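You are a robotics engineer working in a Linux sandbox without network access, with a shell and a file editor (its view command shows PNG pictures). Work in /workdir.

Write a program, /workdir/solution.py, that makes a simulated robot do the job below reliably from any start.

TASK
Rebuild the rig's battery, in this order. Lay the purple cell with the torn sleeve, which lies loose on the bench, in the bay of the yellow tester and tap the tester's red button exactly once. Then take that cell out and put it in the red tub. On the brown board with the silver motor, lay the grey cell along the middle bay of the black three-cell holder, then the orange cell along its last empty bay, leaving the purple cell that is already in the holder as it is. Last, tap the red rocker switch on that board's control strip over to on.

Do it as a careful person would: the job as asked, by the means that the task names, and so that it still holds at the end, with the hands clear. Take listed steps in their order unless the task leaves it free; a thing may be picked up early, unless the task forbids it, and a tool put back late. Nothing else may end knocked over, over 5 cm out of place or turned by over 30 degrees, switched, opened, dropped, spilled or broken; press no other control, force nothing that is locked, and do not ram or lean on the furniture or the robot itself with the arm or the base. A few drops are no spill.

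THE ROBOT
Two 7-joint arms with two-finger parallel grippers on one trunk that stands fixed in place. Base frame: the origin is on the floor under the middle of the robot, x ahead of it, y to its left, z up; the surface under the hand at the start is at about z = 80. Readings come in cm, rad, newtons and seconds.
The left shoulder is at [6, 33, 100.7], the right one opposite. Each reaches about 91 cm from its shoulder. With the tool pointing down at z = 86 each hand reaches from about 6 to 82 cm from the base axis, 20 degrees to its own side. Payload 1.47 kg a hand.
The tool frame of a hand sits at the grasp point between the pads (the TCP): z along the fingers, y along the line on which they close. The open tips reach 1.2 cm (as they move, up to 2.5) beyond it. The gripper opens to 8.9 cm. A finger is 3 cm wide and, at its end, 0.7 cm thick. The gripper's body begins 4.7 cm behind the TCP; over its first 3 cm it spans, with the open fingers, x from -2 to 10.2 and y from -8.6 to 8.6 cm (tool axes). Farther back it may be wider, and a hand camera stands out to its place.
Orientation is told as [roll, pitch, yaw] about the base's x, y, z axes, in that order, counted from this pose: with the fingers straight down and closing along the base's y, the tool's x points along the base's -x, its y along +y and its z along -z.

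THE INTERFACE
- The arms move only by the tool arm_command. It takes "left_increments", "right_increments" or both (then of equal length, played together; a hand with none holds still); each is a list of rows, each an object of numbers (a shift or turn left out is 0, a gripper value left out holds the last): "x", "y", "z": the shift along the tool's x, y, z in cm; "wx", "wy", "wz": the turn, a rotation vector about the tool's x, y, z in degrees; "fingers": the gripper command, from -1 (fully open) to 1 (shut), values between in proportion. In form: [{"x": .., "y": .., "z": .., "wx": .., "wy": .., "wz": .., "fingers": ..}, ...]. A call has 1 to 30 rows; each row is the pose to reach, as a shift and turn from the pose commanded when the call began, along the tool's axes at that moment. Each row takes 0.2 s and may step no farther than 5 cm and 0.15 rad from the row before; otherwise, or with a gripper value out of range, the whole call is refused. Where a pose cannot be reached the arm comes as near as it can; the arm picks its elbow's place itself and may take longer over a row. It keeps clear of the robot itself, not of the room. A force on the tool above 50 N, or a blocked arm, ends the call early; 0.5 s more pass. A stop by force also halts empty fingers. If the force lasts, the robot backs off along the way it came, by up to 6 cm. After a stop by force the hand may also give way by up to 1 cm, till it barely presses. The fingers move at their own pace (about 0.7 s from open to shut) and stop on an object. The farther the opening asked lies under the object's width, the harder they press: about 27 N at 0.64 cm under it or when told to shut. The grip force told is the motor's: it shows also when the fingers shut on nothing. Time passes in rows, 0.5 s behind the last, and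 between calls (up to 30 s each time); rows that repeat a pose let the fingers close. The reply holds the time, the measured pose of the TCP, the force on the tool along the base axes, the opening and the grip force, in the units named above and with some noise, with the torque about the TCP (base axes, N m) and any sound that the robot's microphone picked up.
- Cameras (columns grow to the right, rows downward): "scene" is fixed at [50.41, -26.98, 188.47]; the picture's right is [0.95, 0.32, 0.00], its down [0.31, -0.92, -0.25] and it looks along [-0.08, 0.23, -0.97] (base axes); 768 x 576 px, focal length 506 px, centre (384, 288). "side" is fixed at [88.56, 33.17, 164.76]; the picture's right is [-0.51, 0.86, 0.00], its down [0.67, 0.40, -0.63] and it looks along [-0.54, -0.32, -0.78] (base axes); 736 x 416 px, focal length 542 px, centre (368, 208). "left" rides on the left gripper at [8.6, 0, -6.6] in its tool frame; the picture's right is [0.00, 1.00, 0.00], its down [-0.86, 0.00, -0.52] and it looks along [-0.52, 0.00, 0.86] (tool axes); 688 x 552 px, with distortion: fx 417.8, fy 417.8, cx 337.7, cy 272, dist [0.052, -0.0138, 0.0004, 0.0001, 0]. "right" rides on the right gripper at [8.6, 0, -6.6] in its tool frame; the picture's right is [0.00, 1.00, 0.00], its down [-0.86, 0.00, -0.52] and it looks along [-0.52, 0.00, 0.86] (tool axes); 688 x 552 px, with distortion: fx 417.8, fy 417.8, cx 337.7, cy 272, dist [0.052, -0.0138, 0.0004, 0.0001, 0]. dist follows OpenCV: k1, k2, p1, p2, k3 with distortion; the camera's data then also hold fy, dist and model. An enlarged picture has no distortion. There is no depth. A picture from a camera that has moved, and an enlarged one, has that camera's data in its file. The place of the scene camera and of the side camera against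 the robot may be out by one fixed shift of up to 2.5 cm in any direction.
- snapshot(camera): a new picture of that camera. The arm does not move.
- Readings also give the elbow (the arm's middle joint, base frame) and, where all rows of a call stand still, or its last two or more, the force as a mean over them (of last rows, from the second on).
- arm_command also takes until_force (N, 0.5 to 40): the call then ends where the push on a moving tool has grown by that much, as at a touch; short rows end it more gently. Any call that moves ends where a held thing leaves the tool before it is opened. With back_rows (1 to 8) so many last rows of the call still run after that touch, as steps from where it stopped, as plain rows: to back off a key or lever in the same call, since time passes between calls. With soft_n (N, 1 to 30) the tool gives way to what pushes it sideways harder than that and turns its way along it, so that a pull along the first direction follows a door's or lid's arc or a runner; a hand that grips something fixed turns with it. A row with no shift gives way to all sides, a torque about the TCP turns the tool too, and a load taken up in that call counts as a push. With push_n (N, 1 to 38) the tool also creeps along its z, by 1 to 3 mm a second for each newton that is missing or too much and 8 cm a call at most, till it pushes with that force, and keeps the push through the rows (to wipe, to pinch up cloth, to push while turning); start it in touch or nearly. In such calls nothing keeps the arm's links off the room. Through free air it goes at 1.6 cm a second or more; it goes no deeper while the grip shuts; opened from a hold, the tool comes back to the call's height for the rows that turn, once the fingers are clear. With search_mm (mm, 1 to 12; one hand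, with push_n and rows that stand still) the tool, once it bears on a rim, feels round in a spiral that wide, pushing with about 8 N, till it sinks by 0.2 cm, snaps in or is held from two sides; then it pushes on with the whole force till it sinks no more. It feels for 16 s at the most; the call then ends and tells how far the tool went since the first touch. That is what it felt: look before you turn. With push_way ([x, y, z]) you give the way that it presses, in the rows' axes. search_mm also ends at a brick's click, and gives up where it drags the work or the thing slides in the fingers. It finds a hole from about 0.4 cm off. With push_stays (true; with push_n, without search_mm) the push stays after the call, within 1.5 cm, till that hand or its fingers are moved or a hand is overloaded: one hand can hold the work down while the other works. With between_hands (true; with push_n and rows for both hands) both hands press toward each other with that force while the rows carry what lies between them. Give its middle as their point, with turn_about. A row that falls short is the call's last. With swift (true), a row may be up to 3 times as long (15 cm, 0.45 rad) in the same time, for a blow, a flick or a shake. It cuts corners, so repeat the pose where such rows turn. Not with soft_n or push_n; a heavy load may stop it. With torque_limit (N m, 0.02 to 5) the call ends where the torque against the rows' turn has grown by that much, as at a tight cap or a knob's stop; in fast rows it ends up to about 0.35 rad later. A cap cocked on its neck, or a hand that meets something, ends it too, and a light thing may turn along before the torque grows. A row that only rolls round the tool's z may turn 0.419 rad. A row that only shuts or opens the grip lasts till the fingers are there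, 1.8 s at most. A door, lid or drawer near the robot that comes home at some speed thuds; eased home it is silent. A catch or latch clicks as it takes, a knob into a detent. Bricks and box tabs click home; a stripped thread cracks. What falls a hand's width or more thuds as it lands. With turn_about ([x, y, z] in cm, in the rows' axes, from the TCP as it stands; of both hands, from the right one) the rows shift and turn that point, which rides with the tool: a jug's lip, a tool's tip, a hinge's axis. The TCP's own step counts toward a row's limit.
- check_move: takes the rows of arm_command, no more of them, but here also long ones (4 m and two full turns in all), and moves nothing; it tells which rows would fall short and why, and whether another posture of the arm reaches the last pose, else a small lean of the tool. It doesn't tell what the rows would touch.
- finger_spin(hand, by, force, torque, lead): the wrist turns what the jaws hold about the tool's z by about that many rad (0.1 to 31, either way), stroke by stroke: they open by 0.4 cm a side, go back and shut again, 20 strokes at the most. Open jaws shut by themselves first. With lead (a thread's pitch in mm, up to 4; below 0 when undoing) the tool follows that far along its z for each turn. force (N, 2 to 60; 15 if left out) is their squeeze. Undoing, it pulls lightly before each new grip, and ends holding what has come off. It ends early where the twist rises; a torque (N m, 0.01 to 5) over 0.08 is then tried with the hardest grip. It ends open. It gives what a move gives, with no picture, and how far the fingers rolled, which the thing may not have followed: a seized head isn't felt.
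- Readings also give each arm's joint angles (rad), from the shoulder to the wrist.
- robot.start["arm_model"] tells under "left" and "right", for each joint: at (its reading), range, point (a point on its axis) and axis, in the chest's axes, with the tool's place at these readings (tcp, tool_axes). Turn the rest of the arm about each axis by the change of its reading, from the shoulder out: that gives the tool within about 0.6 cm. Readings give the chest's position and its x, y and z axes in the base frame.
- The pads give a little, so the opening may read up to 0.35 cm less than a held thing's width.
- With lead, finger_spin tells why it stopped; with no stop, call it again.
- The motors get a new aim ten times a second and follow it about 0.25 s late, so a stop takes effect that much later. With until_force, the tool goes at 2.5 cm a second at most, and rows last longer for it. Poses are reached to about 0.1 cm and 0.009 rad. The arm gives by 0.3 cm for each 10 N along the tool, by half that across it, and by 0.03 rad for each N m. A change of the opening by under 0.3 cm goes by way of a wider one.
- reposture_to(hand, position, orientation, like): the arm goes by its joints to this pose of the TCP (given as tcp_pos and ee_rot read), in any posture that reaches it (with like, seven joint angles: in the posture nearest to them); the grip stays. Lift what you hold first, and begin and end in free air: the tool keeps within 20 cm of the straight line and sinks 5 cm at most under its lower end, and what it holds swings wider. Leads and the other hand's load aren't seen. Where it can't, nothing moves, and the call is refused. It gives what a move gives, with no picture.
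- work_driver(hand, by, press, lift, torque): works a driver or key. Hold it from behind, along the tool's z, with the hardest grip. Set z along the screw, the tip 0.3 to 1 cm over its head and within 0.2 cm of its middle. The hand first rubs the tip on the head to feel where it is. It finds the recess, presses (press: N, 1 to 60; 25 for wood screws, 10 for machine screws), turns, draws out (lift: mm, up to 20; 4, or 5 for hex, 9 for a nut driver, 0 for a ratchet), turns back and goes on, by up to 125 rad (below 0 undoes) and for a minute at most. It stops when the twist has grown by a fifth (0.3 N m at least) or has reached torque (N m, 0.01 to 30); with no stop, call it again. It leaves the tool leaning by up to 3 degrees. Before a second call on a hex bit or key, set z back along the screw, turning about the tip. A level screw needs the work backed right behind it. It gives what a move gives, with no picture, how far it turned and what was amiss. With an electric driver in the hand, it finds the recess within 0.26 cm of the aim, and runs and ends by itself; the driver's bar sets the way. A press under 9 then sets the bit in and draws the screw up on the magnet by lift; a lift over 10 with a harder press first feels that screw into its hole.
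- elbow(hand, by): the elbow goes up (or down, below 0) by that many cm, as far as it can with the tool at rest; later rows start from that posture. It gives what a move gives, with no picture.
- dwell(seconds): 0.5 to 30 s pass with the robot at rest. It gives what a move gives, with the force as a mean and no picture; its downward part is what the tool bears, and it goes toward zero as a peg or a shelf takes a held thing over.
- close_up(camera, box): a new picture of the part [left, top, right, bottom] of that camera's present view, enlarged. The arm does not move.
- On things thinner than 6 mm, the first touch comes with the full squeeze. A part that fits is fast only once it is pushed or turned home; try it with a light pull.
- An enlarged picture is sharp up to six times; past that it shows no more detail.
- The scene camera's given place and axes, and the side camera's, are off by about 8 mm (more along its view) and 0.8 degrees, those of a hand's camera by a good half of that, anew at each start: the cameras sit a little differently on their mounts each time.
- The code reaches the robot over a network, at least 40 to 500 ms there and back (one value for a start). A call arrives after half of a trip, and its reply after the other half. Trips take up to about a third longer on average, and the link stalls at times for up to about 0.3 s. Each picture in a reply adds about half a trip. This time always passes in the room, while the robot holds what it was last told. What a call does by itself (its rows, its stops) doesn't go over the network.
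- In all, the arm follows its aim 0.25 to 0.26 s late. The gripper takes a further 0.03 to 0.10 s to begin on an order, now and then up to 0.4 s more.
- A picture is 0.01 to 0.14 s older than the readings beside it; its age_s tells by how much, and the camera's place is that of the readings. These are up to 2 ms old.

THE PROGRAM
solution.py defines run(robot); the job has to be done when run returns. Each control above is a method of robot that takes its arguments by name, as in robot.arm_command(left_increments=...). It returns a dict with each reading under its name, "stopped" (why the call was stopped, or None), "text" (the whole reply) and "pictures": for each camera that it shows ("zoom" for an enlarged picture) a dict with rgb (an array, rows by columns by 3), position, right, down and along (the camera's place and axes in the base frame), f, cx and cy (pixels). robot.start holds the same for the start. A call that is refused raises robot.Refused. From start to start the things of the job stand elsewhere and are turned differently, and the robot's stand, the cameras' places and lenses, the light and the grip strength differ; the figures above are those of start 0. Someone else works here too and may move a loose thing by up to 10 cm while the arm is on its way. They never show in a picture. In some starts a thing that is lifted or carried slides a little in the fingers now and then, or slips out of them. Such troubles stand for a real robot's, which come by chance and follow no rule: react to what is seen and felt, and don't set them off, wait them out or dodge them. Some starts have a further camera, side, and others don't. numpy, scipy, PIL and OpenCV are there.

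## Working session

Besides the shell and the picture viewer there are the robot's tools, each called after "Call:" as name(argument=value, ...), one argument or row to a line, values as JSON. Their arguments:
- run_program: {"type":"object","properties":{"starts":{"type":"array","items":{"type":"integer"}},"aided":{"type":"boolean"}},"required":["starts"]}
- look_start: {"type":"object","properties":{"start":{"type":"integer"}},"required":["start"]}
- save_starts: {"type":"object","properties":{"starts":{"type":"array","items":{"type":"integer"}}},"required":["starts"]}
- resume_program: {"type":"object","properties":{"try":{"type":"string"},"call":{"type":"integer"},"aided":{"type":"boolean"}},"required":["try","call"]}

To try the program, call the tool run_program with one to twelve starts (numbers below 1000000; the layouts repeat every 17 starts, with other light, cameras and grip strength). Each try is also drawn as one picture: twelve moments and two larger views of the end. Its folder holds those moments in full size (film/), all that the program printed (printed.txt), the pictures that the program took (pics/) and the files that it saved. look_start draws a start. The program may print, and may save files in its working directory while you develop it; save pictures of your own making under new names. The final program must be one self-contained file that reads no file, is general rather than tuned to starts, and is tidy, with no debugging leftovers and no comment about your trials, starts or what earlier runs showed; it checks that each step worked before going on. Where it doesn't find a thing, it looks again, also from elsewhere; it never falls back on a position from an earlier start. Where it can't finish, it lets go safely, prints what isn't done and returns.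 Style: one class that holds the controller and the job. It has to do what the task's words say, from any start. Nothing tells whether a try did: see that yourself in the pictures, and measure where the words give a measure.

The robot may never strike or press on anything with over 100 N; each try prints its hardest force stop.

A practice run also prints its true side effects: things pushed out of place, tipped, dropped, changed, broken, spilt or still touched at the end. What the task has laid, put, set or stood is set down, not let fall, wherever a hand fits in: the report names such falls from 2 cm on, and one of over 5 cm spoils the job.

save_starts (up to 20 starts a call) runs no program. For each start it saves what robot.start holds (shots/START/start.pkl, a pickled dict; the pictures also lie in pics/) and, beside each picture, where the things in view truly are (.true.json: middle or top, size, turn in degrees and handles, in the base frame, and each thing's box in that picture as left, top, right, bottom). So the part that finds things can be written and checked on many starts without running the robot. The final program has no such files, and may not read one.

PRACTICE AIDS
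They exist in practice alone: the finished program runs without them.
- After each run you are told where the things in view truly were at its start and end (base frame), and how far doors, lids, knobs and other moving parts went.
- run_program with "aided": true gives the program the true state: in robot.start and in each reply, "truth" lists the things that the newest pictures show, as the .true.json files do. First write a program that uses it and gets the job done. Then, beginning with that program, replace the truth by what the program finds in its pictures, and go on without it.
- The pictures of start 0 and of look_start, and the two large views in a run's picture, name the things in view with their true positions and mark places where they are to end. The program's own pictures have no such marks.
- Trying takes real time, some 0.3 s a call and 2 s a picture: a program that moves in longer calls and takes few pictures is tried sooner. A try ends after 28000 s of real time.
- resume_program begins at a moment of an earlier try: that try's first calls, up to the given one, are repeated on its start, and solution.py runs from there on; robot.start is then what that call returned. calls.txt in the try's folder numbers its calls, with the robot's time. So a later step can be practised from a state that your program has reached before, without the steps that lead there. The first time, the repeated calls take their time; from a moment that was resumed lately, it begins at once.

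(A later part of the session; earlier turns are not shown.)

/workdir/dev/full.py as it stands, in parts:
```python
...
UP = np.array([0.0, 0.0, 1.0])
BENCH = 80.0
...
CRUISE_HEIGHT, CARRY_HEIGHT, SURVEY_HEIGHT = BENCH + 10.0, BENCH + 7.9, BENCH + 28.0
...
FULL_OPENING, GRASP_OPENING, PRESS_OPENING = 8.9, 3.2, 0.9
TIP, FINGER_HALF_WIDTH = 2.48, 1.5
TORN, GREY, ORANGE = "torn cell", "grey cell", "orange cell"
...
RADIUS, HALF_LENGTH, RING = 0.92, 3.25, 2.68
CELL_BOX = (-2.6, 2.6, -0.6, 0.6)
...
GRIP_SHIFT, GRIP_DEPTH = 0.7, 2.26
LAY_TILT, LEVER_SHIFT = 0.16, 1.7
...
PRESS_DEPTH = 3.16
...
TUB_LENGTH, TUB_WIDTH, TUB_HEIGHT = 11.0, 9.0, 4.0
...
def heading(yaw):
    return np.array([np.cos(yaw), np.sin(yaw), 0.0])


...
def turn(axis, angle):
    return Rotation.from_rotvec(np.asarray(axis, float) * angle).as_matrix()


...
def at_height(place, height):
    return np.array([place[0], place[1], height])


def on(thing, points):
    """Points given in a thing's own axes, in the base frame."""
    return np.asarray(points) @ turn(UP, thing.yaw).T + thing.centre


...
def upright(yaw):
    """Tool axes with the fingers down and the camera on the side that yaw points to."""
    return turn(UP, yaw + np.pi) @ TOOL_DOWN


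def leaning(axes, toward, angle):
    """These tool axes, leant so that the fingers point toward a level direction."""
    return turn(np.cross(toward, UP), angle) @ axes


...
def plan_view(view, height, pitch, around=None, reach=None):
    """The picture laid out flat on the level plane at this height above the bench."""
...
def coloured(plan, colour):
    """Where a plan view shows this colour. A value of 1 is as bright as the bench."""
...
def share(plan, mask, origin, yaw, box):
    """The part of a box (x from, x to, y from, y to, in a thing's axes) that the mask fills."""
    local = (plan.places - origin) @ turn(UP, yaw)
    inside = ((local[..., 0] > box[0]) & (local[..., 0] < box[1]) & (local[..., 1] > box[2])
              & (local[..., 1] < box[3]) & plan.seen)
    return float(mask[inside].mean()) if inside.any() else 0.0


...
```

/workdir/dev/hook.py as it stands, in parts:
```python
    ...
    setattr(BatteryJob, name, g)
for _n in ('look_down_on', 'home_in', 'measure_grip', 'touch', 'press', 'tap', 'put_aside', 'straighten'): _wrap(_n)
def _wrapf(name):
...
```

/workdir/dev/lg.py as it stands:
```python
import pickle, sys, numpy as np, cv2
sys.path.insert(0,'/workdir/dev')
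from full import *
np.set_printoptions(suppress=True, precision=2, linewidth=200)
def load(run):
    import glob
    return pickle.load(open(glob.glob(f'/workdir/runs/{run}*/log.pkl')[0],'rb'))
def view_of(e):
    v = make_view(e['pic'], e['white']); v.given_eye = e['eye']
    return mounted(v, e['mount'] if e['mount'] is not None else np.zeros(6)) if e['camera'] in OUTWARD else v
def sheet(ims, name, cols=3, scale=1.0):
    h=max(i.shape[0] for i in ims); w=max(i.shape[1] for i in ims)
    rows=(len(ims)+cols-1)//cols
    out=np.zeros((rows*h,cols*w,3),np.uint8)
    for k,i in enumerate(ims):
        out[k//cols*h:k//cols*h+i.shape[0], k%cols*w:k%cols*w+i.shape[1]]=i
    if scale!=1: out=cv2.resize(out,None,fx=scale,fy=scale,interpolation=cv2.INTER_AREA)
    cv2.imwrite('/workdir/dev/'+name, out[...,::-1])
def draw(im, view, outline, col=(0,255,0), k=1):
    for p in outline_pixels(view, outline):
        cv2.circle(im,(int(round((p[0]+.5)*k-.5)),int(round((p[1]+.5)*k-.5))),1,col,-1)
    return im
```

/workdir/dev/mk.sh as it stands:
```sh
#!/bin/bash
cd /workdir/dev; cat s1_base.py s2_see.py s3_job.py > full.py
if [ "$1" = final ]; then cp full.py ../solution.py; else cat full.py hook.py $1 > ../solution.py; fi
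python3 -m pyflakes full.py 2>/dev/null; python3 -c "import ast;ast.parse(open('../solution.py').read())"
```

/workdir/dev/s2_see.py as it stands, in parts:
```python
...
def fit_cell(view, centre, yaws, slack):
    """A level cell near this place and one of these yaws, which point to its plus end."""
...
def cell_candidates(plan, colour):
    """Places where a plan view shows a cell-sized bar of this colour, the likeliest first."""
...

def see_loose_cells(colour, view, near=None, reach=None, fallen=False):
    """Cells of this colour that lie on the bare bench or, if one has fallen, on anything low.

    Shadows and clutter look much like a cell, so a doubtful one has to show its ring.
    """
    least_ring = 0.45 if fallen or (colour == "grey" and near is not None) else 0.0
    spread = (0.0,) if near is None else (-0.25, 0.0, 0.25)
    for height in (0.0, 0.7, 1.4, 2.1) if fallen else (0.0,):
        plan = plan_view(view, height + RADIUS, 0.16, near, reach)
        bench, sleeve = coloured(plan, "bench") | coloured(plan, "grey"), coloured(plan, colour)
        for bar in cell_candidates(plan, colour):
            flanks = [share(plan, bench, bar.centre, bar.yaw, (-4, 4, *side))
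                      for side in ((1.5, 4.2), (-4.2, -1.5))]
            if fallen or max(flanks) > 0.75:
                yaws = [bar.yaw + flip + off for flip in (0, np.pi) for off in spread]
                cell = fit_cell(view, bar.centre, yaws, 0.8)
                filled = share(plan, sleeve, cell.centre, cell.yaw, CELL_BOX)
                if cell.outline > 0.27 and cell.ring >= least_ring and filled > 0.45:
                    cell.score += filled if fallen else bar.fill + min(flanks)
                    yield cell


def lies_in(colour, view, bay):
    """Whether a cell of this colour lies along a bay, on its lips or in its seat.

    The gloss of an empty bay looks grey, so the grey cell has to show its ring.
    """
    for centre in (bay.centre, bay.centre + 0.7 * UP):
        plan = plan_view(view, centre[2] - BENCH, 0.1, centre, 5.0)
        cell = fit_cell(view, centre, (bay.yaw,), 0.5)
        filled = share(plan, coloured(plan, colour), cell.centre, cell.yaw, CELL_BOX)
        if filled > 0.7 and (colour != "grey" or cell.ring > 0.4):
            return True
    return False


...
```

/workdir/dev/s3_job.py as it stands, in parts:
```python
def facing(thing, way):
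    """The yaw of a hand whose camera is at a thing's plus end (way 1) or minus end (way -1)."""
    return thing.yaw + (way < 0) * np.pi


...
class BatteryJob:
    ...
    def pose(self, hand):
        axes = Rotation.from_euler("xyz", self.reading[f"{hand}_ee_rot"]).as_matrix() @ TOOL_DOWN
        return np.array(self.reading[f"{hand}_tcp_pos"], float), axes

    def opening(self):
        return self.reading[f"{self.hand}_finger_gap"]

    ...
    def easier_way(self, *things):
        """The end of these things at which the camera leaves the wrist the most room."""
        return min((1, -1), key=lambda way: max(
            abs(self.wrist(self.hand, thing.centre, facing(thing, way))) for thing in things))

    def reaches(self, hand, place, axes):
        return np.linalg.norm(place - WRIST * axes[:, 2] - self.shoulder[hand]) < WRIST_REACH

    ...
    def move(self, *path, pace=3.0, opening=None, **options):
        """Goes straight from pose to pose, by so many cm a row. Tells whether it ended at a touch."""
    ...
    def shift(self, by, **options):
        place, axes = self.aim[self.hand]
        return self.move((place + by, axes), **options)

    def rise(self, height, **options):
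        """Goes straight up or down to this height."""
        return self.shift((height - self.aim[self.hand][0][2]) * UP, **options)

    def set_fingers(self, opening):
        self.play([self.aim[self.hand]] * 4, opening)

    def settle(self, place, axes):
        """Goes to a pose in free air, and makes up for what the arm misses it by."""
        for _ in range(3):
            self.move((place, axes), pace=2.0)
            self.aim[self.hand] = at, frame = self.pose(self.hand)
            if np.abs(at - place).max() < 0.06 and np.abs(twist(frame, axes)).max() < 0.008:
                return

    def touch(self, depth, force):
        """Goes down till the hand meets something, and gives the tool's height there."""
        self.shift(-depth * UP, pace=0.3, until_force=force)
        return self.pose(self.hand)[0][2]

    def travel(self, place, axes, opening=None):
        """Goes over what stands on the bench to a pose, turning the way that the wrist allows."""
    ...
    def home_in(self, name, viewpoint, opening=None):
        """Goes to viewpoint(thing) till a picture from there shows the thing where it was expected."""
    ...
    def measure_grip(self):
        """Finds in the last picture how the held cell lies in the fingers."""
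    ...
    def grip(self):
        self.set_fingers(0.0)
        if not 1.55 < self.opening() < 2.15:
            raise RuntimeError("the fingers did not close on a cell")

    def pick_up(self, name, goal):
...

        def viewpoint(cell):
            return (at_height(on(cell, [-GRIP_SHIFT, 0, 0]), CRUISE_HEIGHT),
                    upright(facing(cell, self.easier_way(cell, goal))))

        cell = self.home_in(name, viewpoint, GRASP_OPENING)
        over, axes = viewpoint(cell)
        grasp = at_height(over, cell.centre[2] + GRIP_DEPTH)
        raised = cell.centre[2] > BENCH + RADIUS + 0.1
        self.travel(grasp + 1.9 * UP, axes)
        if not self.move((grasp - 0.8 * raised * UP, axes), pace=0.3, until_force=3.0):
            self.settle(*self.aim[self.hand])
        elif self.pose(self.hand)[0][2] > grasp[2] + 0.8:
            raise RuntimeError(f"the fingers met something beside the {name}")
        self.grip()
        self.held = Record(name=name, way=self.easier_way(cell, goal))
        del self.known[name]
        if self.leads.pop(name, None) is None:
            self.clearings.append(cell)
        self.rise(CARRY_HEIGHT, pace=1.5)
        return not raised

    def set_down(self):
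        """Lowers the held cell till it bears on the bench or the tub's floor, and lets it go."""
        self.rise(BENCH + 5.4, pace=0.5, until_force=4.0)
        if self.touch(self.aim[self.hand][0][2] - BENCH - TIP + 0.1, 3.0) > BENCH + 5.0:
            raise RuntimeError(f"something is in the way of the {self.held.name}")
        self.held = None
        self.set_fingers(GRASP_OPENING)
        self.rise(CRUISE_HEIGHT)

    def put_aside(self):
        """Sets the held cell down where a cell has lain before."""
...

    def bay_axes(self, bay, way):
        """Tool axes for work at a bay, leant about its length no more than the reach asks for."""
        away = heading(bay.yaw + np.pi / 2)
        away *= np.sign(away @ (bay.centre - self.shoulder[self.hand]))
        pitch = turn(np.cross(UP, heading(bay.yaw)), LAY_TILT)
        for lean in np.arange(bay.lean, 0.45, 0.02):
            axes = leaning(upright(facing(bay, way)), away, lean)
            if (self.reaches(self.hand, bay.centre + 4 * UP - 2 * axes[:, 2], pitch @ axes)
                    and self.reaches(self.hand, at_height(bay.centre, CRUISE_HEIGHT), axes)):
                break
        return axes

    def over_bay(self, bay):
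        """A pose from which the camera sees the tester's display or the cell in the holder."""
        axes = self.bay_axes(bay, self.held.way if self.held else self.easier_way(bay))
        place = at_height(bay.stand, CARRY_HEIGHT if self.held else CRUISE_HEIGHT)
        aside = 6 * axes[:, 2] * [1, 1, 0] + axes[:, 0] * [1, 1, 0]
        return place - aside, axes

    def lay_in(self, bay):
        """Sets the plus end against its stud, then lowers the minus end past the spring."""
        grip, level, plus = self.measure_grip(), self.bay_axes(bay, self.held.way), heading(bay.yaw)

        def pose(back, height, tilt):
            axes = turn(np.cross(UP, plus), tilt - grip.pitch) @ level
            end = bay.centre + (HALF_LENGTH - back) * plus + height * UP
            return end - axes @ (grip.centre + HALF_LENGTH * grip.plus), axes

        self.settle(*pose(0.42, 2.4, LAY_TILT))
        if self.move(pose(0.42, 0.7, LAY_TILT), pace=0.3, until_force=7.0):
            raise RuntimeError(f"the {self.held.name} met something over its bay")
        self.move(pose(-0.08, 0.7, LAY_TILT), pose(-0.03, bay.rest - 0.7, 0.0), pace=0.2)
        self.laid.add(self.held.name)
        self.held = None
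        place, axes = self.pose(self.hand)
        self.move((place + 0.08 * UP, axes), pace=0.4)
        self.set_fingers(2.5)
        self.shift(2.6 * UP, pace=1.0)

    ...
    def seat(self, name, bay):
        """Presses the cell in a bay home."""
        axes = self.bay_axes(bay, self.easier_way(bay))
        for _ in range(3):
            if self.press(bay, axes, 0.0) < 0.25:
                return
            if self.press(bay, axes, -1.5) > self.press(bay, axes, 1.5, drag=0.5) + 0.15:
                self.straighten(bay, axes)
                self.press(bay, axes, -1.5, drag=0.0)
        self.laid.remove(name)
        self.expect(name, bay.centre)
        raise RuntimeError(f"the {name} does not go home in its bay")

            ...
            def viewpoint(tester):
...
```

```bash
cd /workdir/runs; grep -v "^      [sl]" 026_start9/trace.txt | tail -n +26 | cut -c1-150
```

```text
[187s #22 r] home_in tester 0.90 -> {centre=[ 48.  -16.8  80. ] yaw=91.10 score=1.37}
        F [ 0.1 -0.1 -0.8] [44.12, -19.65, 87.21] ['heard: click']
[194s #22 r] tap  -> 0.22
[197s #23 r] home_in tester 0.90 -> {centre=[ 48.02 -16.78  80.  ] yaw=91.33 score=1.37}
[202s #24 r] look_down_on tub -> {centre=[ 47.23 -55.15  80.  ] yaw=131.97 score=1.65}
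[206s #25 r] home_in tester 0.90 -> {centre=[ 48.02 -16.78  80.  ] yaw=91.47 score=1.37}
[214s #25 r] touch 2.20 3.00 -> 84.54
        F [-6.6  1.5 23.9] [48.3, -18.94, 84.82] 
Setback (injected) slip of torn cell at [ 46.55 -49.07  87.84]
Setback: the torn cell slipped out of the fingers
[239s #26 r] home_in tub -> {centre=[ 47.3 -55.2  80. ] yaw=131.99 score=1.60}
[246s #27 r] look_down_on torn cell -> {centre=[ 47.44 -47.17  80.92] yaw=-13.28 outline=0.56 ring=0.75 score=1.88}
[251s #28 r] home_in torn cell 3.20 -> {centre=[ 47.4  -47.19  80.92] yaw=-13.15 outline=0.51 ring=0.82 score=1.97}
Setback: the right arm stopped: stopped in row 5 (right hand): the force on the tool passed its limit at 50 N (the readings are from after the stop); 
[263s #29 r] home_in tub -> {centre=[ 47.31 -55.19  80.  ] yaw=131.97 score=1.60}
[266s #30 r] home_in torn cell 3.20 -> {centre=[ 47.4  -47.2   80.92] yaw=-13.28 outline=0.49 ring=0.82 score=1.95}
Setback: the right arm stopped: stopped in row 5 (right hand): the force on the tool passed its limit at 50 N (the readings are from after the stop); 
[278s #31 r] home_in tub -> {centre=[ 47.33 -55.15  80.  ] yaw=132.09 score=1.61}
[282s #32 r] home_in torn cell 3.20 -> {centre=[ 47.4  -47.2   80.92] yaw=-13.12 outline=0.50 ring=0.81 score=1.95}
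        F [0.  0.2 4.6] [46.76, -47.03, 85.36] 
Setback: the fingers met something beside the torn cell
[298s #34 r] home_in tub -> {centre=[ 46.8  -54.31  80.  ] yaw=127.73 score=1.60}
[301s #35 r] home_in torn cell 3.20 -> {centre=[ 47.6  -46.43  80.92] yaw=-12.90 outline=0.51 ring=0.81 score=1.97}
        F [1.5 0.2 5.2] [47.12, -46.3, 85.45] 
Setback: the fingers met something beside the torn cell
[318s #37 r] home_in tub -> {centre=[ 47.45 -53.05  80.  ] yaw=128.16 score=1.61}
[325s #39 r] home_in torn cell 3.20 -> {centre=[ 47.93 -45.    80.92] yaw=-13.28 outline=0.49 ring=0.74 score=1.91}
        F [0.8 0.5 4. ] [47.51, -44.77, 85.43] 
Setback: the fingers met something beside the torn cell
[339s #40 r] home_in tub -> {centre=[ 47.25 -52.53  80.  ] yaw=131.25 score=1.60}
[346s #42 r] home_in torn cell 3.20 -> {centre=[ 48.56 -42.46  80.92] yaw=-13.04 outline=0.50 ring=0.82 score=1.96}
[359s #43 r] home_in tub -> {centre=[ 47.25 -52.56  80.  ] yaw=131.24 score=1.55}
[366s #43 r] touch 3.02 3.00 -> 83.36
[371s #44 r] home_in tub -> {centre=[ 47.25 -52.53  80.  ] yaw=131.27 score=1.62}
[385s #45 l] look_down_on grey cell -> {centre=[32.88  9.62 80.92] yaw=-16.23 outline=0.37 ring=0.54 score=2.59}
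[400s #46 r] home_in grey cell 3.20 -> {centre=[32.78  9.24 80.92] yaw=-15.08 outline=0.49 ring=0.73 score=2.68}
Setback (injected) slip of grey cell at [60.61 -3.49 87.89]
Setback: the grey cell slipped out of the fingers
[438s #47 r] look_down_on grey cell -> {centre=[60.21 -3.25 81.62] yaw=-52.91 outline=0.47 ring=0.81 score=1.94}
[451s #48 r] home_in grey cell 3.20 -> {centre=[60.3  -3.33 80.92] yaw=-53.17 outline=0.41 ring=0.75 score=1.82}
[471s #49 r] home_in holder -> {centre=[71.47 -2.22 81.4 ] yaw=92.36 outline=0.71 ring=0.83 score=3.12}
[471s #49 r] measure_grip  -> {centre=[-0.55  0.    2.13] pitch=-2.49 score=0.50}
        F [-5.2 -3.2 10. ] [69.26, -2.37, 84.39] 
[488s #50 r] home_in holder 0.90 -> {centre=[71.53 -2.18 81.4 ] yaw=92.46 outline=0.52 ring=0.81 score=2.86}
[492s #50 r] touch 3.40 9.00 -> 85.40
[494s #50 r] press 0.00 -> 0.89
[498s #50 r] touch 3.40 9.00 -> 84.59
[499s #50 r] press -1.50 -> 0.08
[504s #50 r] touch 3.40 9.00 -> 84.52
[505s #50 r] press 1.50 -> 0.01
[510s #50 r] touch 3.40 9.00 -> 84.50
[511s #50 r] press 0.00 -> -0.01
[514s #51 r] home_in holder 0.90 -> {centre=[71.58 -2.23 81.4 ] yaw=92.24 outline=0.69 ring=0.83 score=3.11}
[529s #52 l] look_down_on orange cell -> {centre=[47.16 32.11 80.92] yaw=8.24 outline=0.62 ring=0.70 score=2.92}
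[534s #53 l] home_in orange cell 3.20 -> {centre=[47.22 32.09 80.92] yaw=8.73 outline=0.52 ring=0.75 score=2.87}
Setback (injected) slip of orange cell at [60.38 -3.79 87.77]
Setback: the orange cell slipped out of the fingers
[568s #54 r] look_down_on orange cell -> {centre=[59.9  -4.04 80.92] yaw=52.37 outline=0.52 ring=0.79 score=1.93}
[576s #55 r] home_in orange cell 3.20 -> {centre=[59.82 -4.34 80.92] yaw=52.96 outline=0.46 ring=0.84 score=1.92}
[593s #56 r] home_in holder -> {centre=[71.6 -2.2 81.4] yaw=92.46 outline=0.66 ring=0.83 score=3.09}
[593s #56 r] measure_grip  -> {centre=[0.61 0.   2.23] pitch=1.70 score=0.56}
        F [ 0.4 -1.8 10.3] [67.27, -2.94, 84.54] 
[608s #57 r] home_in holder 0.90 -> {centre=[71.55 -1.95 81.4 ] yaw=92.59 outline=0.71 ring=0.84 score=3.13}
[612s #57 r] touch 3.40 9.00 -> 85.42
[613s #57 r] press 0.00 -> 0.91
[617s #57 r] touch 3.40 9.00 -> 85.10
[619s #57 r] press -1.50 -> 0.59
[622s #57 r] touch 3.40 9.00 -> 85.71
        F [ 1.6 -1.1 10.7] [67.1, -0.61, 85.58] 
        F [ 1.9  2.7 14.7] [67.12, -0.7, 85.55] 
[628s #57 r] press 1.50 -> 1.20
[632s #57 r] touch 3.40 9.00 -> 85.41
[633s #57 r] press 0.00 -> 0.90
[637s #57 r] touch 3.40 9.00 -> 85.12
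[638s #57 r] press -1.50 -> 0.61
[642s #57 r] touch 3.40 9.00 -> 85.77
        F [-3.  -2.9 11.1] [66.93, -0.6, 85.64] 
        F [-0.3  3.2 14.4] [66.99, -0.68, 85.58] 
[647s #57 r] press 1.50 -> 1.26
[651s #57 r] touch 3.40 9.00 -> 85.42
[652s #57 r] press 0.00 -> 0.91
[656s #57 r] touch 3.40 9.00 -> 85.12
[657s #57 r] press -1.50 -> 0.61
[661s #57 r] touch 3.40 9.00 -> 85.72
        F [-3.7 -2.1 10.7] [67.01, -0.62, 85.65] 
        F [-3.1  1.  15.8] [67.0, -0.65, 85.57] 
[666s #57 r] press 1.50 -> 1.21
Setback: the orange cell does not go home in its bay
[683s #58 r] look_down_on orange cell -> {centre=[67.57 -1.66 81.62] yaw=93.39 outline=0.69 ring=0.75 score=2.03}
[698s #60 r] home_in orange cell 3.20 -> {centre=[67.61 -2.57 81.62] yaw=93.64 outline=0.59 ring=0.80 score=2.03}
Setback: the fingers met something beside the orange cell
[720s #61 r] home_in orange cell 3.20 -> {centre=[67.53 -1.99 82.32] yaw=-86.10 outline=0.64 ring=0.73 score=2.03}
[746s #61 r] touch 3.02 3.00 -> 84.06
[749s #61 r] put_aside  -> None
[759s #63 r] home_in orange cell 3.20 -> {centre=[33.89  9.93 80.92] yaw=165.13 outline=0.54 ring=0.84 score=2.97}
[778s #64 r] home_in holder -> {centre=[71.54 -1.97 81.4 ] yaw=92.46 outline=0.68 ring=0.83 score=3.10}
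[778s #64 r] measure_grip  -> {centre=[0.74 0.   2.17] pitch=0.00 score=0.60}
        F [-2.7 -1.  10.5] [67.38, -2.8, 84.51] 
[793s #65 r] home_in holder 0.90 -> {centre=[71.56 -1.94 81.4 ] yaw=92.34 outline=0.71 ring=0.83 score=3.13}
[799s #65 r] touch 3.40 9.00 -> 84.49
[800s #65 r] press 0.00 -> -0.02
[803s #66 r] home_in holder 0.90 -> {centre=[71.55 -1.93 81.4 ] yaw=92.34 outline=0.67 ring=0.83 score=3.10}
[816s #67 l] look_down_on rocker -> {centre=[58.67 20.25 82.55] yaw=180.00 score=1.00}
[818s #68 l] home_in rocker 0.00 -> {centre=[58.65 20.26 82.55] yaw=0.00 score=0.97}
        F [0.8 0.2 0.3] [59.54, 20.4, 87.39] ['heard: click']
[827s #68 l] tap  -> 0.04
[829s #69 l] home_in rocker -> {centre=[58.72 20.33 82.55] yaw=180.00 score=0.82}
Done.
cpu 94
```

```bash
cd /workdir/dev; grep -n -B3 -A3 "met something" ../runs/026_start5/trace.txt | grep -v "^...    " | cut -c1-150; grep -E "^c(2[89][0-9])" ../runs/026_start9/cells.txt | cut -c1-190 | sed -n 1,32p; cat > x1.py <<'E'
from lg import *
ims=[]
for r,ks in (('026_start1',[28]),('026_start7',[50]),('026_start11',[37]),('026_start9',[28,55,57])):
    L=load(r+'/'if False else r) if r!='026_start1' else pickle.load(open('/workdir/runs/026_start1/log.pkl','rb'))
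    ims+=[L[k-1]['pic']['rgb'] for k in ks]
sheet(ims,'o.png',cols=3,scale=0.7)
E
python3 x1.py
```

```text
46-Setback: the grey cell slipped out of the fingers
47-[298s #29 l] look_down_on grey cell -> {centre=[63.42  7.04 82.32] yaw=-112.88 outline=0.60 ring=0.67 score=1.88}
48-[311s #30 l] home_in grey cell 3.20 -> {centre=[63.6   7.52 81.62] yaw=-115.36 outline=0.59 ring=0.79 score=2.02}
49:Setback: the fingers met something beside the grey cell
50-[335s #31 l] home_in grey cell 3.20 -> {centre=[63.61  7.48 81.62] yaw=-115.25 outline=0.59 ring=0.79 score=2.01}
51:Setback: the fingers met something beside the grey cell
52-[361s #32 l] home_in grey cell 3.20 -> {centre=[63.41  7.03 83.02] yaw=-115.32 outline=0.62 ring=0.74 score=2.02}
53-[384s #32 l] touch 3.02 3.00 -> 83.55
54-[387s #32 l] put_aside  -> None
c280 617.4s r tcp [67.17 -3.66 85.1 ] gap 0.85 F [-0.6  0.3  1.9] | grey l [69.6, -2.5, 81.4] yaw -88.0 z [80.2, 82.5] tool [1.04 1.8  4.08] | orange [67.7, -2.1, 82.0] yaw 91.0 z [80.4, 83.
c281 618.6s r tcp [67.01 -3.69 86.86] gap 0.81 F [ 0.4  0.6 -0.9] | grey l [69.6, -2.5, 81.4] yaw -88.0 z [80.2, 82.5] tool [1.06 1.65 5.84] | orange [67.7, -2.1, 82.0] yaw 92.0 z [80.4, 83.
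c282 620.0s r tcp [66.85 -0.67 86.86] gap 0.81 F [-0.2  0.   0.3] | grey l [69.6, -2.5, 81.4] yaw -88.0 z [80.2, 82.5] tool [-1.96  1.66  5.84] | orange [67.7, -2.1, 82.0] yaw 92.0 z [80.4, 
c283 622.5s r tcp [67.02 -0.62 85.71] gap 0.81 F [ 0.4 -1.1  2.1] | grey l [69.6, -2.5, 81.4] yaw -88.0 z [80.2, 82.5] tool [-2.01  1.67  4.68] | orange [67.7, -2.1, 82.0] yaw 91.0 z [80.4, 
c284 624.2s r tcp [67.1  -0.61 85.58] gap 0.87 F [ 1.6 -1.1 10.7] | grey l [69.6, -2.5, 81.4] yaw -88.0 z [80.2, 82.5] tool [-2.04  1.57  4.55] | orange [67.7, -2.1, 82.0] yaw 90.0 z [80.3, 
c285 626.4s r tcp [67.12 -0.7  85.55] gap 0.90 F [ 1.9  2.7 14.7] | grey l [69.6, -2.5, 81.4] yaw -88.0 z [80.2, 82.5] tool [-2.    1.54  4.5 ] | orange [67.7, -2.1, 81.9] yaw 90.0 z [80.3, 
c286 627.8s r tcp [66.82 -0.75 86.82] gap 0.80 F [0.2 0.5 0.1] | grey l [69.6, -2.5, 81.4] yaw -88.0 z [80.2, 82.5] tool [-1.89  1.68  5.81] | orange [67.5, -2.1, 82.0] yaw 92.0 z [80.3, 83.
c287 628.9s r tcp [66.9  -2.21 86.86] gap 0.80 F [ 0.2 -0.1 -0.7] | grey l [69.6, -2.5, 81.4] yaw -88.0 z [80.2, 82.5] tool [-0.43  1.66  5.85] | orange [67.5, -2.1, 82.0] yaw 92.0 z [80.3, 
c288 631.6s r tcp [67.02 -2.16 85.41] gap 0.80 F [ 0.4 -1.5  2. ] | grey l [69.6, -2.5, 81.4] yaw -88.0 z [80.2, 82.5] tool [-0.46  1.8   4.41] | orange [67.6, -2.1, 82.0] yaw 92.0 z [80.3, 
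c289 633.0s r tcp [66.88 -2.18 86.8 ] gap 0.80 F [-0.5 -0.2 -0.1] | grey l [69.6, -2.5, 81.4] yaw -88.0 z [80.2, 82.5] tool [-0.45  1.69  5.8 ] | orange [67.5, -2.1, 82.0] yaw 93.0 z [80.4, 
c290 634.2s r tcp [66.99 -3.67 86.8 ] gap 0.80 F [-0.1  0.   0. ] | grey l [69.6, -2.5, 81.4] yaw -88.0 z [80.2, 82.5] tool [1.05 1.65 5.79] | orange [67.5, -2.1, 82.0] yaw 93.0 z [80.4, 83.
c291 637.0s r tcp [67.   -3.67 85.12] gap 0.80 F [0.3 0.2 1.7] | grey l [69.6, -2.5, 81.4] yaw -88.0 z [80.2, 82.5] tool [1.06 1.93 4.14] | orange [67.6, -2.1, 82.0] yaw 93.0 z [80.3, 83.6] 
c292 638.1s r tcp [67.07 -3.61 86.86] gap 0.80 F [0.7 0.  0.2] | grey l [69.6, -2.5, 81.4] yaw -88.0 z [80.2, 82.5] tool [1.01 1.57 5.83] | orange [67.6, -2.1, 82.0] yaw 93.0 z [80.4, 83.6] 
c293 639.3s r tcp [66.91 -0.59 86.89] gap 0.80 F [-0.9  0.6  0. ] | grey l [69.6, -2.5, 81.4] yaw -88.0 z [80.2, 82.5] tool [-2.01  1.59  5.87] | orange [67.6, -2.1, 82.0] yaw 93.0 z [80.4, 
c294 641.8s r tcp [67.02 -0.64 85.77] gap 0.80 F [ 0.4 -0.5  2.1] | grey l [69.6, -2.5, 81.4] yaw -88.0 z [80.2, 82.5] tool [-1.99  1.66  4.74] | orange [67.6, -2.1, 82.0] yaw 93.0 z [80.4, 
c295 643.6s r tcp [66.93 -0.6  85.64] gap 0.87 F [-3.  -2.9 11.1] | grey l [69.6, -2.5, 81.4] yaw -88.0 z [80.2, 82.5] tool [-2.03  1.79  4.63] | orange [67.6, -2.1, 82.0] yaw 93.0 z [80.5, 
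c296 645.8s r tcp [66.99 -0.68 85.58] gap 0.88 F [-0.3  3.2 14.4] | grey l [69.6, -2.5, 81.4] yaw -88.0 z [80.2, 82.5] tool [-2.    1.7   4.55] | orange [67.6, -2.1, 81.9] yaw 92.0 z [80.4, 
c297 646.9s r tcp [66.91 -0.68 86.8 ] gap 0.79 F [-1.4  0.4  0.5] | grey l [69.6, -2.5, 81.4] yaw -88.0 z [80.2, 82.5] tool [-1.91  1.64  5.78] | orange [67.6, -2.1, 82.0] yaw 93.0 z [80.4, 
c298 648.2s r tcp [67.01 -2.15 86.84] gap 0.79 F [-0.5  0.   0.6] | grey l [69.6, -2.5, 81.4] yaw -88.0 z [80.2, 82.5] tool [-0.44  1.6   5.8 ] | orange [67.6, -2.1, 82.0] yaw 93.0 z [80.4, 
c299 650.8s r tcp [67.04 -2.19 85.42] gap 0.86 F [-0.5  0.   1.1] | grey l [69.6, -2.5, 81.4] yaw -88.0 z [80.2, 82.5] tool [-0.4   1.81  4.4 ] | orange [67.6, -2.1, 82.0] yaw 93.0 z [80.4, 
```

View /workdir/dev/o.png

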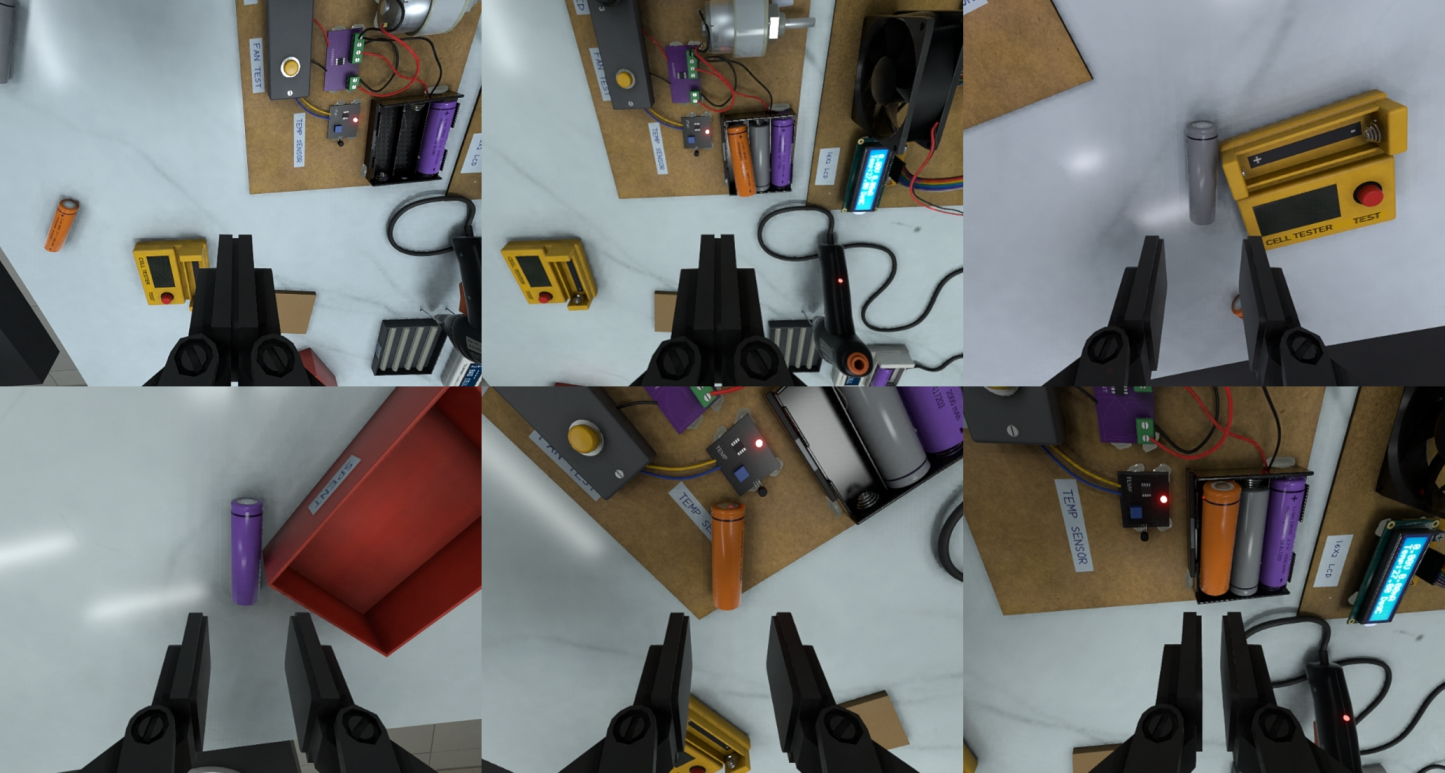

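```bash
cd /workdir/dev; grep -E "^c(26[4-9]|27[0-9]) " ../runs/026_start9/cells.txt | sed 's/| grey[^|]*//' | cut -c1-190;  grep -E "^c(35[6-9]|36[0-9]) " ../runs/026_start9/cells.txt | sed 's/| grey[^|]*//' | cut -c1-190; grep -h " press " ../runs/02[0-6]*/trace.txt ../runs/020*/printed.txt 2>/dev/null| awk '{print $5}' | sort | uniq -c
```

```text
c264 590.4s r tcp [51.11 -2.96 87.82] gap 1.80 F [ 1.1  0.1 -0.6] | orange [51.6, -2.3, 85.8] yaw 53.0 z [84.8, 86.9] tool [ 0.83 -0.    2.02]
c265 592.9s r tcp [65.81 -3.99 87.91] gap 1.80 F [-0.2 -1.   0.3] | orange [66.2, -3.1, 85.9] yaw 92.0 z [84.8, 87.1] tool [0.88 0.06 2.05]
c267 594.9s r tcp [67.3  -3.05 86.54] gap 1.80 F [ 0.  -0.3  0.3] | orange [67.6, -2.4, 84.5] yaw 93.0 z [82.9, 86.0] tool [ 0.89 -0.03  1.97]
c268 597.1s r tcp [67.27 -3.05 84.9 ] gap 1.80 F [-0.2  0.1 -1.2] | orange [67.6, -2.4, 82.8] yaw 93.0 z [81.2, 84.4] tool [ 0.9  -0.01  2.03]
c269 600.0s r tcp [67.27 -2.94 84.54] gap 1.80 F [ 0.4 -1.8 10.3] | orange [67.6, -2.0, 82.6] yaw 93.0 z [81.3, 83.9] tool [0.87 0.   2.  ]
c270 601.6s r tcp [67.17 -2.91 84.6 ] gap 1.80 F [-0.5 -1.  -1. ] | orange [67.5, -2.0, 82.6] yaw 93.0 z [81.4, 83.9] tool [ 0.84 -0.01  2.06]
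c271 603.4s r tcp [67.19 -2.9  84.63] gap 2.48 F [0.  0.5 0. ] | orange [67.6, -2.1, 82.1] yaw 92.0 z [80.6, 83.6] tool [ 0.71 -0.03  2.59]
c272 605.0s r tcp [67.2  -2.89 87.23] gap 2.48 F [0.1 0.3 0.1] | orange [67.6, -2.1, 82.1] yaw 92.0 z [80.6, 83.6] tool [ 0.63 -0.52  5.14]
c273 606.1s r tcp [67.18 -2.92 90.09] gap 2.48 F [-0.6  0.2  0.7] | orange [67.6, -2.1, 82.1] yaw 92.0 z [80.6, 83.6] tool [ 0.58 -1.03  7.96]
c274 607.5s r tcp [65.67 -3.96 90.08] gap 0.78 F [ 0.  -0.2 -0.2] | orange [67.6, -2.1, 82.1] yaw 92.0 z [80.6, 83.6] tool [1.76 0.52 8.22]
c276 609.5s r tcp [66.94 -2.16 86.94] gap 0.78 F [0.3 0.3 0.2] | orange [67.6, -2.1, 82.1] yaw 92.0 z [80.6, 83.6] tool [ 0.02 -0.23  4.88]
c277 612.2s r tcp [67.03 -2.1  85.42] gap 0.78 F [ 0.6 -0.3  3.1] | orange [67.6, -2.1, 82.0] yaw 92.0 z [80.4, 83.5] tool [-0.02 -0.07  3.47]
c278 613.4s r tcp [67.   -2.18 86.81] gap 0.78 F [ 0.9  0.3 -1.4] | orange [67.6, -2.1, 82.0] yaw 92.0 z [80.3, 83.6] tool [ 0.05 -0.25  4.84]
c279 614.6s r tcp [67.13 -3.76 86.87] gap 0.78 F [-0.1  0.7  0.6] | orange [67.6, -2.1, 82.0] yaw 92.0 z [80.3, 83.6] tool [ 1.64 -0.31  4.89]
c356 787.5s r tcp [67.37 -2.8  84.55] gap 1.85 F [ 0.2  0.1 -1.4] | orange [67.7, -2.1, 82.4] yaw 93.0 z [81.1, 83.6] tool [ 0.69 -0.03  2.18]
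c357 789.3s r tcp [67.37 -2.8  84.55] gap 2.53 F [ 0.9  0.  -0.5] | orange [67.7, -2.1, 82.4] yaw 93.0 z [81.1, 83.6] tool [ 0.69 -0.03  2.18]
c358 790.9s r tcp [67.33 -2.81 87.16] gap 2.53 F [0.  0.  0.6] | orange [67.7, -2.1, 82.4] yaw 93.0 z [81.1, 83.6] tool [ 0.7  -0.45  4.75]
c359 792.1s r tcp [67.33 -2.77 90.03] gap 2.53 F [ 0.6  0.8 -0.6] | orange [67.7, -2.1, 82.4] yaw 93.0 z [81.1, 83.6] tool [ 0.67 -0.96  7.58]
c360 793.4s r tcp [65.63 -3.71 90.02] gap 0.83 F [ 0.   0.3 -0.2] | orange [67.7, -2.1, 82.4] yaw 93.0 z [81.1, 83.6] tool [1.53 0.76 7.88]
c362 795.4s r tcp [67.07 -2.11 86.87] gap 0.83 F [0.2 0.9 0.3] | orange [67.7, -2.1, 82.4] yaw 93.0 z [81.1, 83.6] tool [-0.01 -0.16  4.51]
c363 798.7s r tcp [67.07 -2.13 84.49] gap 0.84 F [-0.7 -0.9  1.8] | orange [67.6, -2.1, 81.4] yaw 92.0 z [80.1, 82.7] tool [ 0.02 -0.02  3.14]
c364 799.9s r tcp [67.04 -2.08 86.88] gap 0.77 F [-0.2 -0.7  0.1] | orange [67.6, -2.1, 81.4] yaw 92.0 z [80.1, 82.7] tool [-0.06 -0.45  5.49]
c365 801.2s r tcp [66.99 -2.07 90.01] gap 0.84 F [-0.1  0.1 -0.2] | orange [67.6, -2.1, 81.4] yaw 92.0 z [80.1, 82.7] tool [-0.08 -0.95  8.58]
c366 802.6s r tcp [65.58 -3.63 89.92] gap 0.84 F [-0.7 -0.4 -0.6] | orange [67.6, -2.1, 81.4] yaw 92.0 z [80.1, 82.7] tool [1.43 0.51 8.76]
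c368 809.0s r tcp [ 39.48 -36.76 104.59] gap 0.84 F [ 0.7  1.  -0.3]
c369 811.2s r tcp [ 33.86 -43.91 107.85] gap 0.84 F [-0.4 -0.2 -0.7]
     27 -1.50
    119 0.00
     21 1.50
```

```bash
cd /workdir/dev; python3 - <<'E'
s=open('s2_see.py').read()
old=s[s.index('def see_loose_cells'):s.index('def lies_in')]
new='''def see_loose_cells(colour, view, near=None, reach=None, fallen=False):
    """Cells of this colour that lie on the bare bench or, if one has fallen, on anything low.

    Shadows and clutter look much like a cell, so a doubtful one has to show its ring.
    A cell's room is the direction in which the bench beside it is bare, if there is one.
    """
    least_ring = 0.45 if fallen or (colour == "grey" and near is not None) else 0.0
    spread = (0.0,) if near is None else (-0.25, 0.0, 0.25)
    for height in (0.0, 0.7, 1.4, 2.1) if fallen else (0.0,):
        plan = plan_view(view, height + RADIUS, 0.16, near, reach)
        bench, sleeve = coloured(plan, "bench") | coloured(plan, "grey"), coloured(plan, colour)
        for bar in cell_candidates(plan, colour):
            left, right = (share(plan, bench, bar.centre, bar.yaw, (-4, 4, *side))
                           for side in ((1.5, 4.2), (-4.2, -1.5)))
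            bare = max(left, right) > 0.75
            if fallen or bare:
                yaws = [bar.yaw + flip + off for flip in (0, np.pi) for off in spread]
                cell = fit_cell(view, bar.centre, yaws, 0.8)
                filled = share(plan, sleeve, cell.centre, cell.yaw, CELL_BOX)
                if (cell.outline > 0.27 and cell.ring >= least_ring
                        and filled > (0.8 if fallen else 0.45)):
                    cell.score += filled - 0.05 * height if fallen else bar.fill + min(left, right)
                    cell.on_bench = bare and height == 0
                    cell.room = bar.yaw + np.copysign(np.pi / 2, left - right) if bare else None
                    yield cell


'''
s=s.replace(old,new); open('s2_see.py','w').write(s)
s=open('s3_job.py').read()
old=s[s.index('        def viewpoint(cell):'):s.index('    def set_down(self)')]
new='''        def viewpoint(cell):
            return (at_height(on(cell, [-GRIP_SHIFT, 0, 0]), CRUISE_HEIGHT),
                    self.work_axes(cell, self.easier_way(cell, goal), 0.0))

        cell = self.home_in(name, viewpoint, GRASP_OPENING)
        axes = viewpoint(cell)[1]
        grasp = on(cell, [-GRIP_SHIFT, 0, 0 if cell.on_bench else -0.8]) - GRIP_DEPTH * axes[:, 2]
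        self.travel(at_height(grasp, BENCH + TUB_HEIGHT + TIP + 0.7), axes)
        landed = self.move((grasp, axes), pace=0.4, until_force=3.0)
        self.settle(self.aim[self.hand][0] + 0.15 * landed * UP, axes)
        if not self.grip():
            if landed and cell.room is not None:
                self.draw_clear(cell)
            raise RuntimeError(f"the fingers did not get round the {name}")
        self.held = Record(name=name, way=self.easier_way(cell, goal))
        del self.known[name]
        if self.leads.pop(name, None) is None:
            self.clearings.append(cell)
        self.rise(CARRY_HEIGHT, pace=1.5)
        return cell.on_bench and not landed

    def draw_clear(self, cell):
        """Draws a cell that lies against something out into the open, under the fingertips."""
        axes = leaning(self.aim[self.hand][1], -heading(cell.room), 0.25)
        astride = cell.centre - PRESS_DEPTH * axes[:, 2]
        self.travel(at_height(astride, CARRY_HEIGHT), axes, opening=PRESS_OPENING)
        self.touch(CARRY_HEIGHT - BENCH - RADIUS - PRESS_DEPTH + 0.5, 4.0)
        self.shift(-0.15 * UP)
        self.shift(3.0 * heading(cell.room), pace=0.4)

'''
s=s.replace(old,new)
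s=s.replace('''        self.set_fingers(0.0)
        if not 1.55 < self.opening() < 2.15:
            raise RuntimeError("the fingers did not close on a cell")
''','''        """Shuts the fingers, and tells whether they closed on something as thick as a cell."""
        self.set_fingers(0.0)
        return 1.55 < self.opening() < 2.15
''')
s=s.replace('''        self.grip()
        place, axes = self.pose(self.hand)
        pivot''','''        if not self.grip():
            raise RuntimeError(f"the fingers did not get round the {TORN}")
        place, axes = self.pose(self.hand)
        pivot''')
old=s[s.index('    def bay_axes('):s.index('    def over_bay(')]
new='''    def work_axes(self, thing, way, least_lean):
        """Tool axes for work at a bay or a cell, leant about its length as the reach asks for."""
        away = heading(thing.yaw + np.pi / 2)
        away *= np.sign(away @ (thing.centre - self.shoulder[self.hand]))
        pitch = turn(np.cross(UP, heading(thing.yaw)), LAY_TILT)
        for lean in np.arange(least_lean, 0.45, 0.02):
            axes = leaning(upright(facing(thing, way)), away, lean)
            if (self.reaches(self.hand, thing.centre + 4 * UP - 2 * axes[:, 2], pitch @ axes)
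                    and self.reaches(self.hand, at_height(thing.centre, CRUISE_HEIGHT), axes)):
                break
        return axes

'''
s=s.replace(old,new)
s=s.replace('self.bay_axes(bay, self.held.way if self.held else self.easier_way(bay))','self.work_axes(bay, self.held.way if self.held else self.easier_way(bay), bay.lean)')
s=s.replace('''        grip, level, plus = self.measure_grip(), self.bay_axes(bay, self.held.way), heading(bay.yaw)
''','''        grip, plus = self.measure_grip(), heading(bay.yaw)
        level = self.work_axes(bay, self.held.way, bay.lean)
''')
s=s.replace('self.bay_axes(bay, self.easier_way(bay))','self.work_axes(bay, self.easier_way(bay), bay.lean)')
assert 'bay_axes' not in s
open('s3_job.py','w').write(s)
E
sed -i "s/'put_aside', 'straighten')/'put_aside', 'straighten', 'draw_clear', 'pick_up')/" hook.py; ./mk.sh inj3.py
```

```text
(no output)
```

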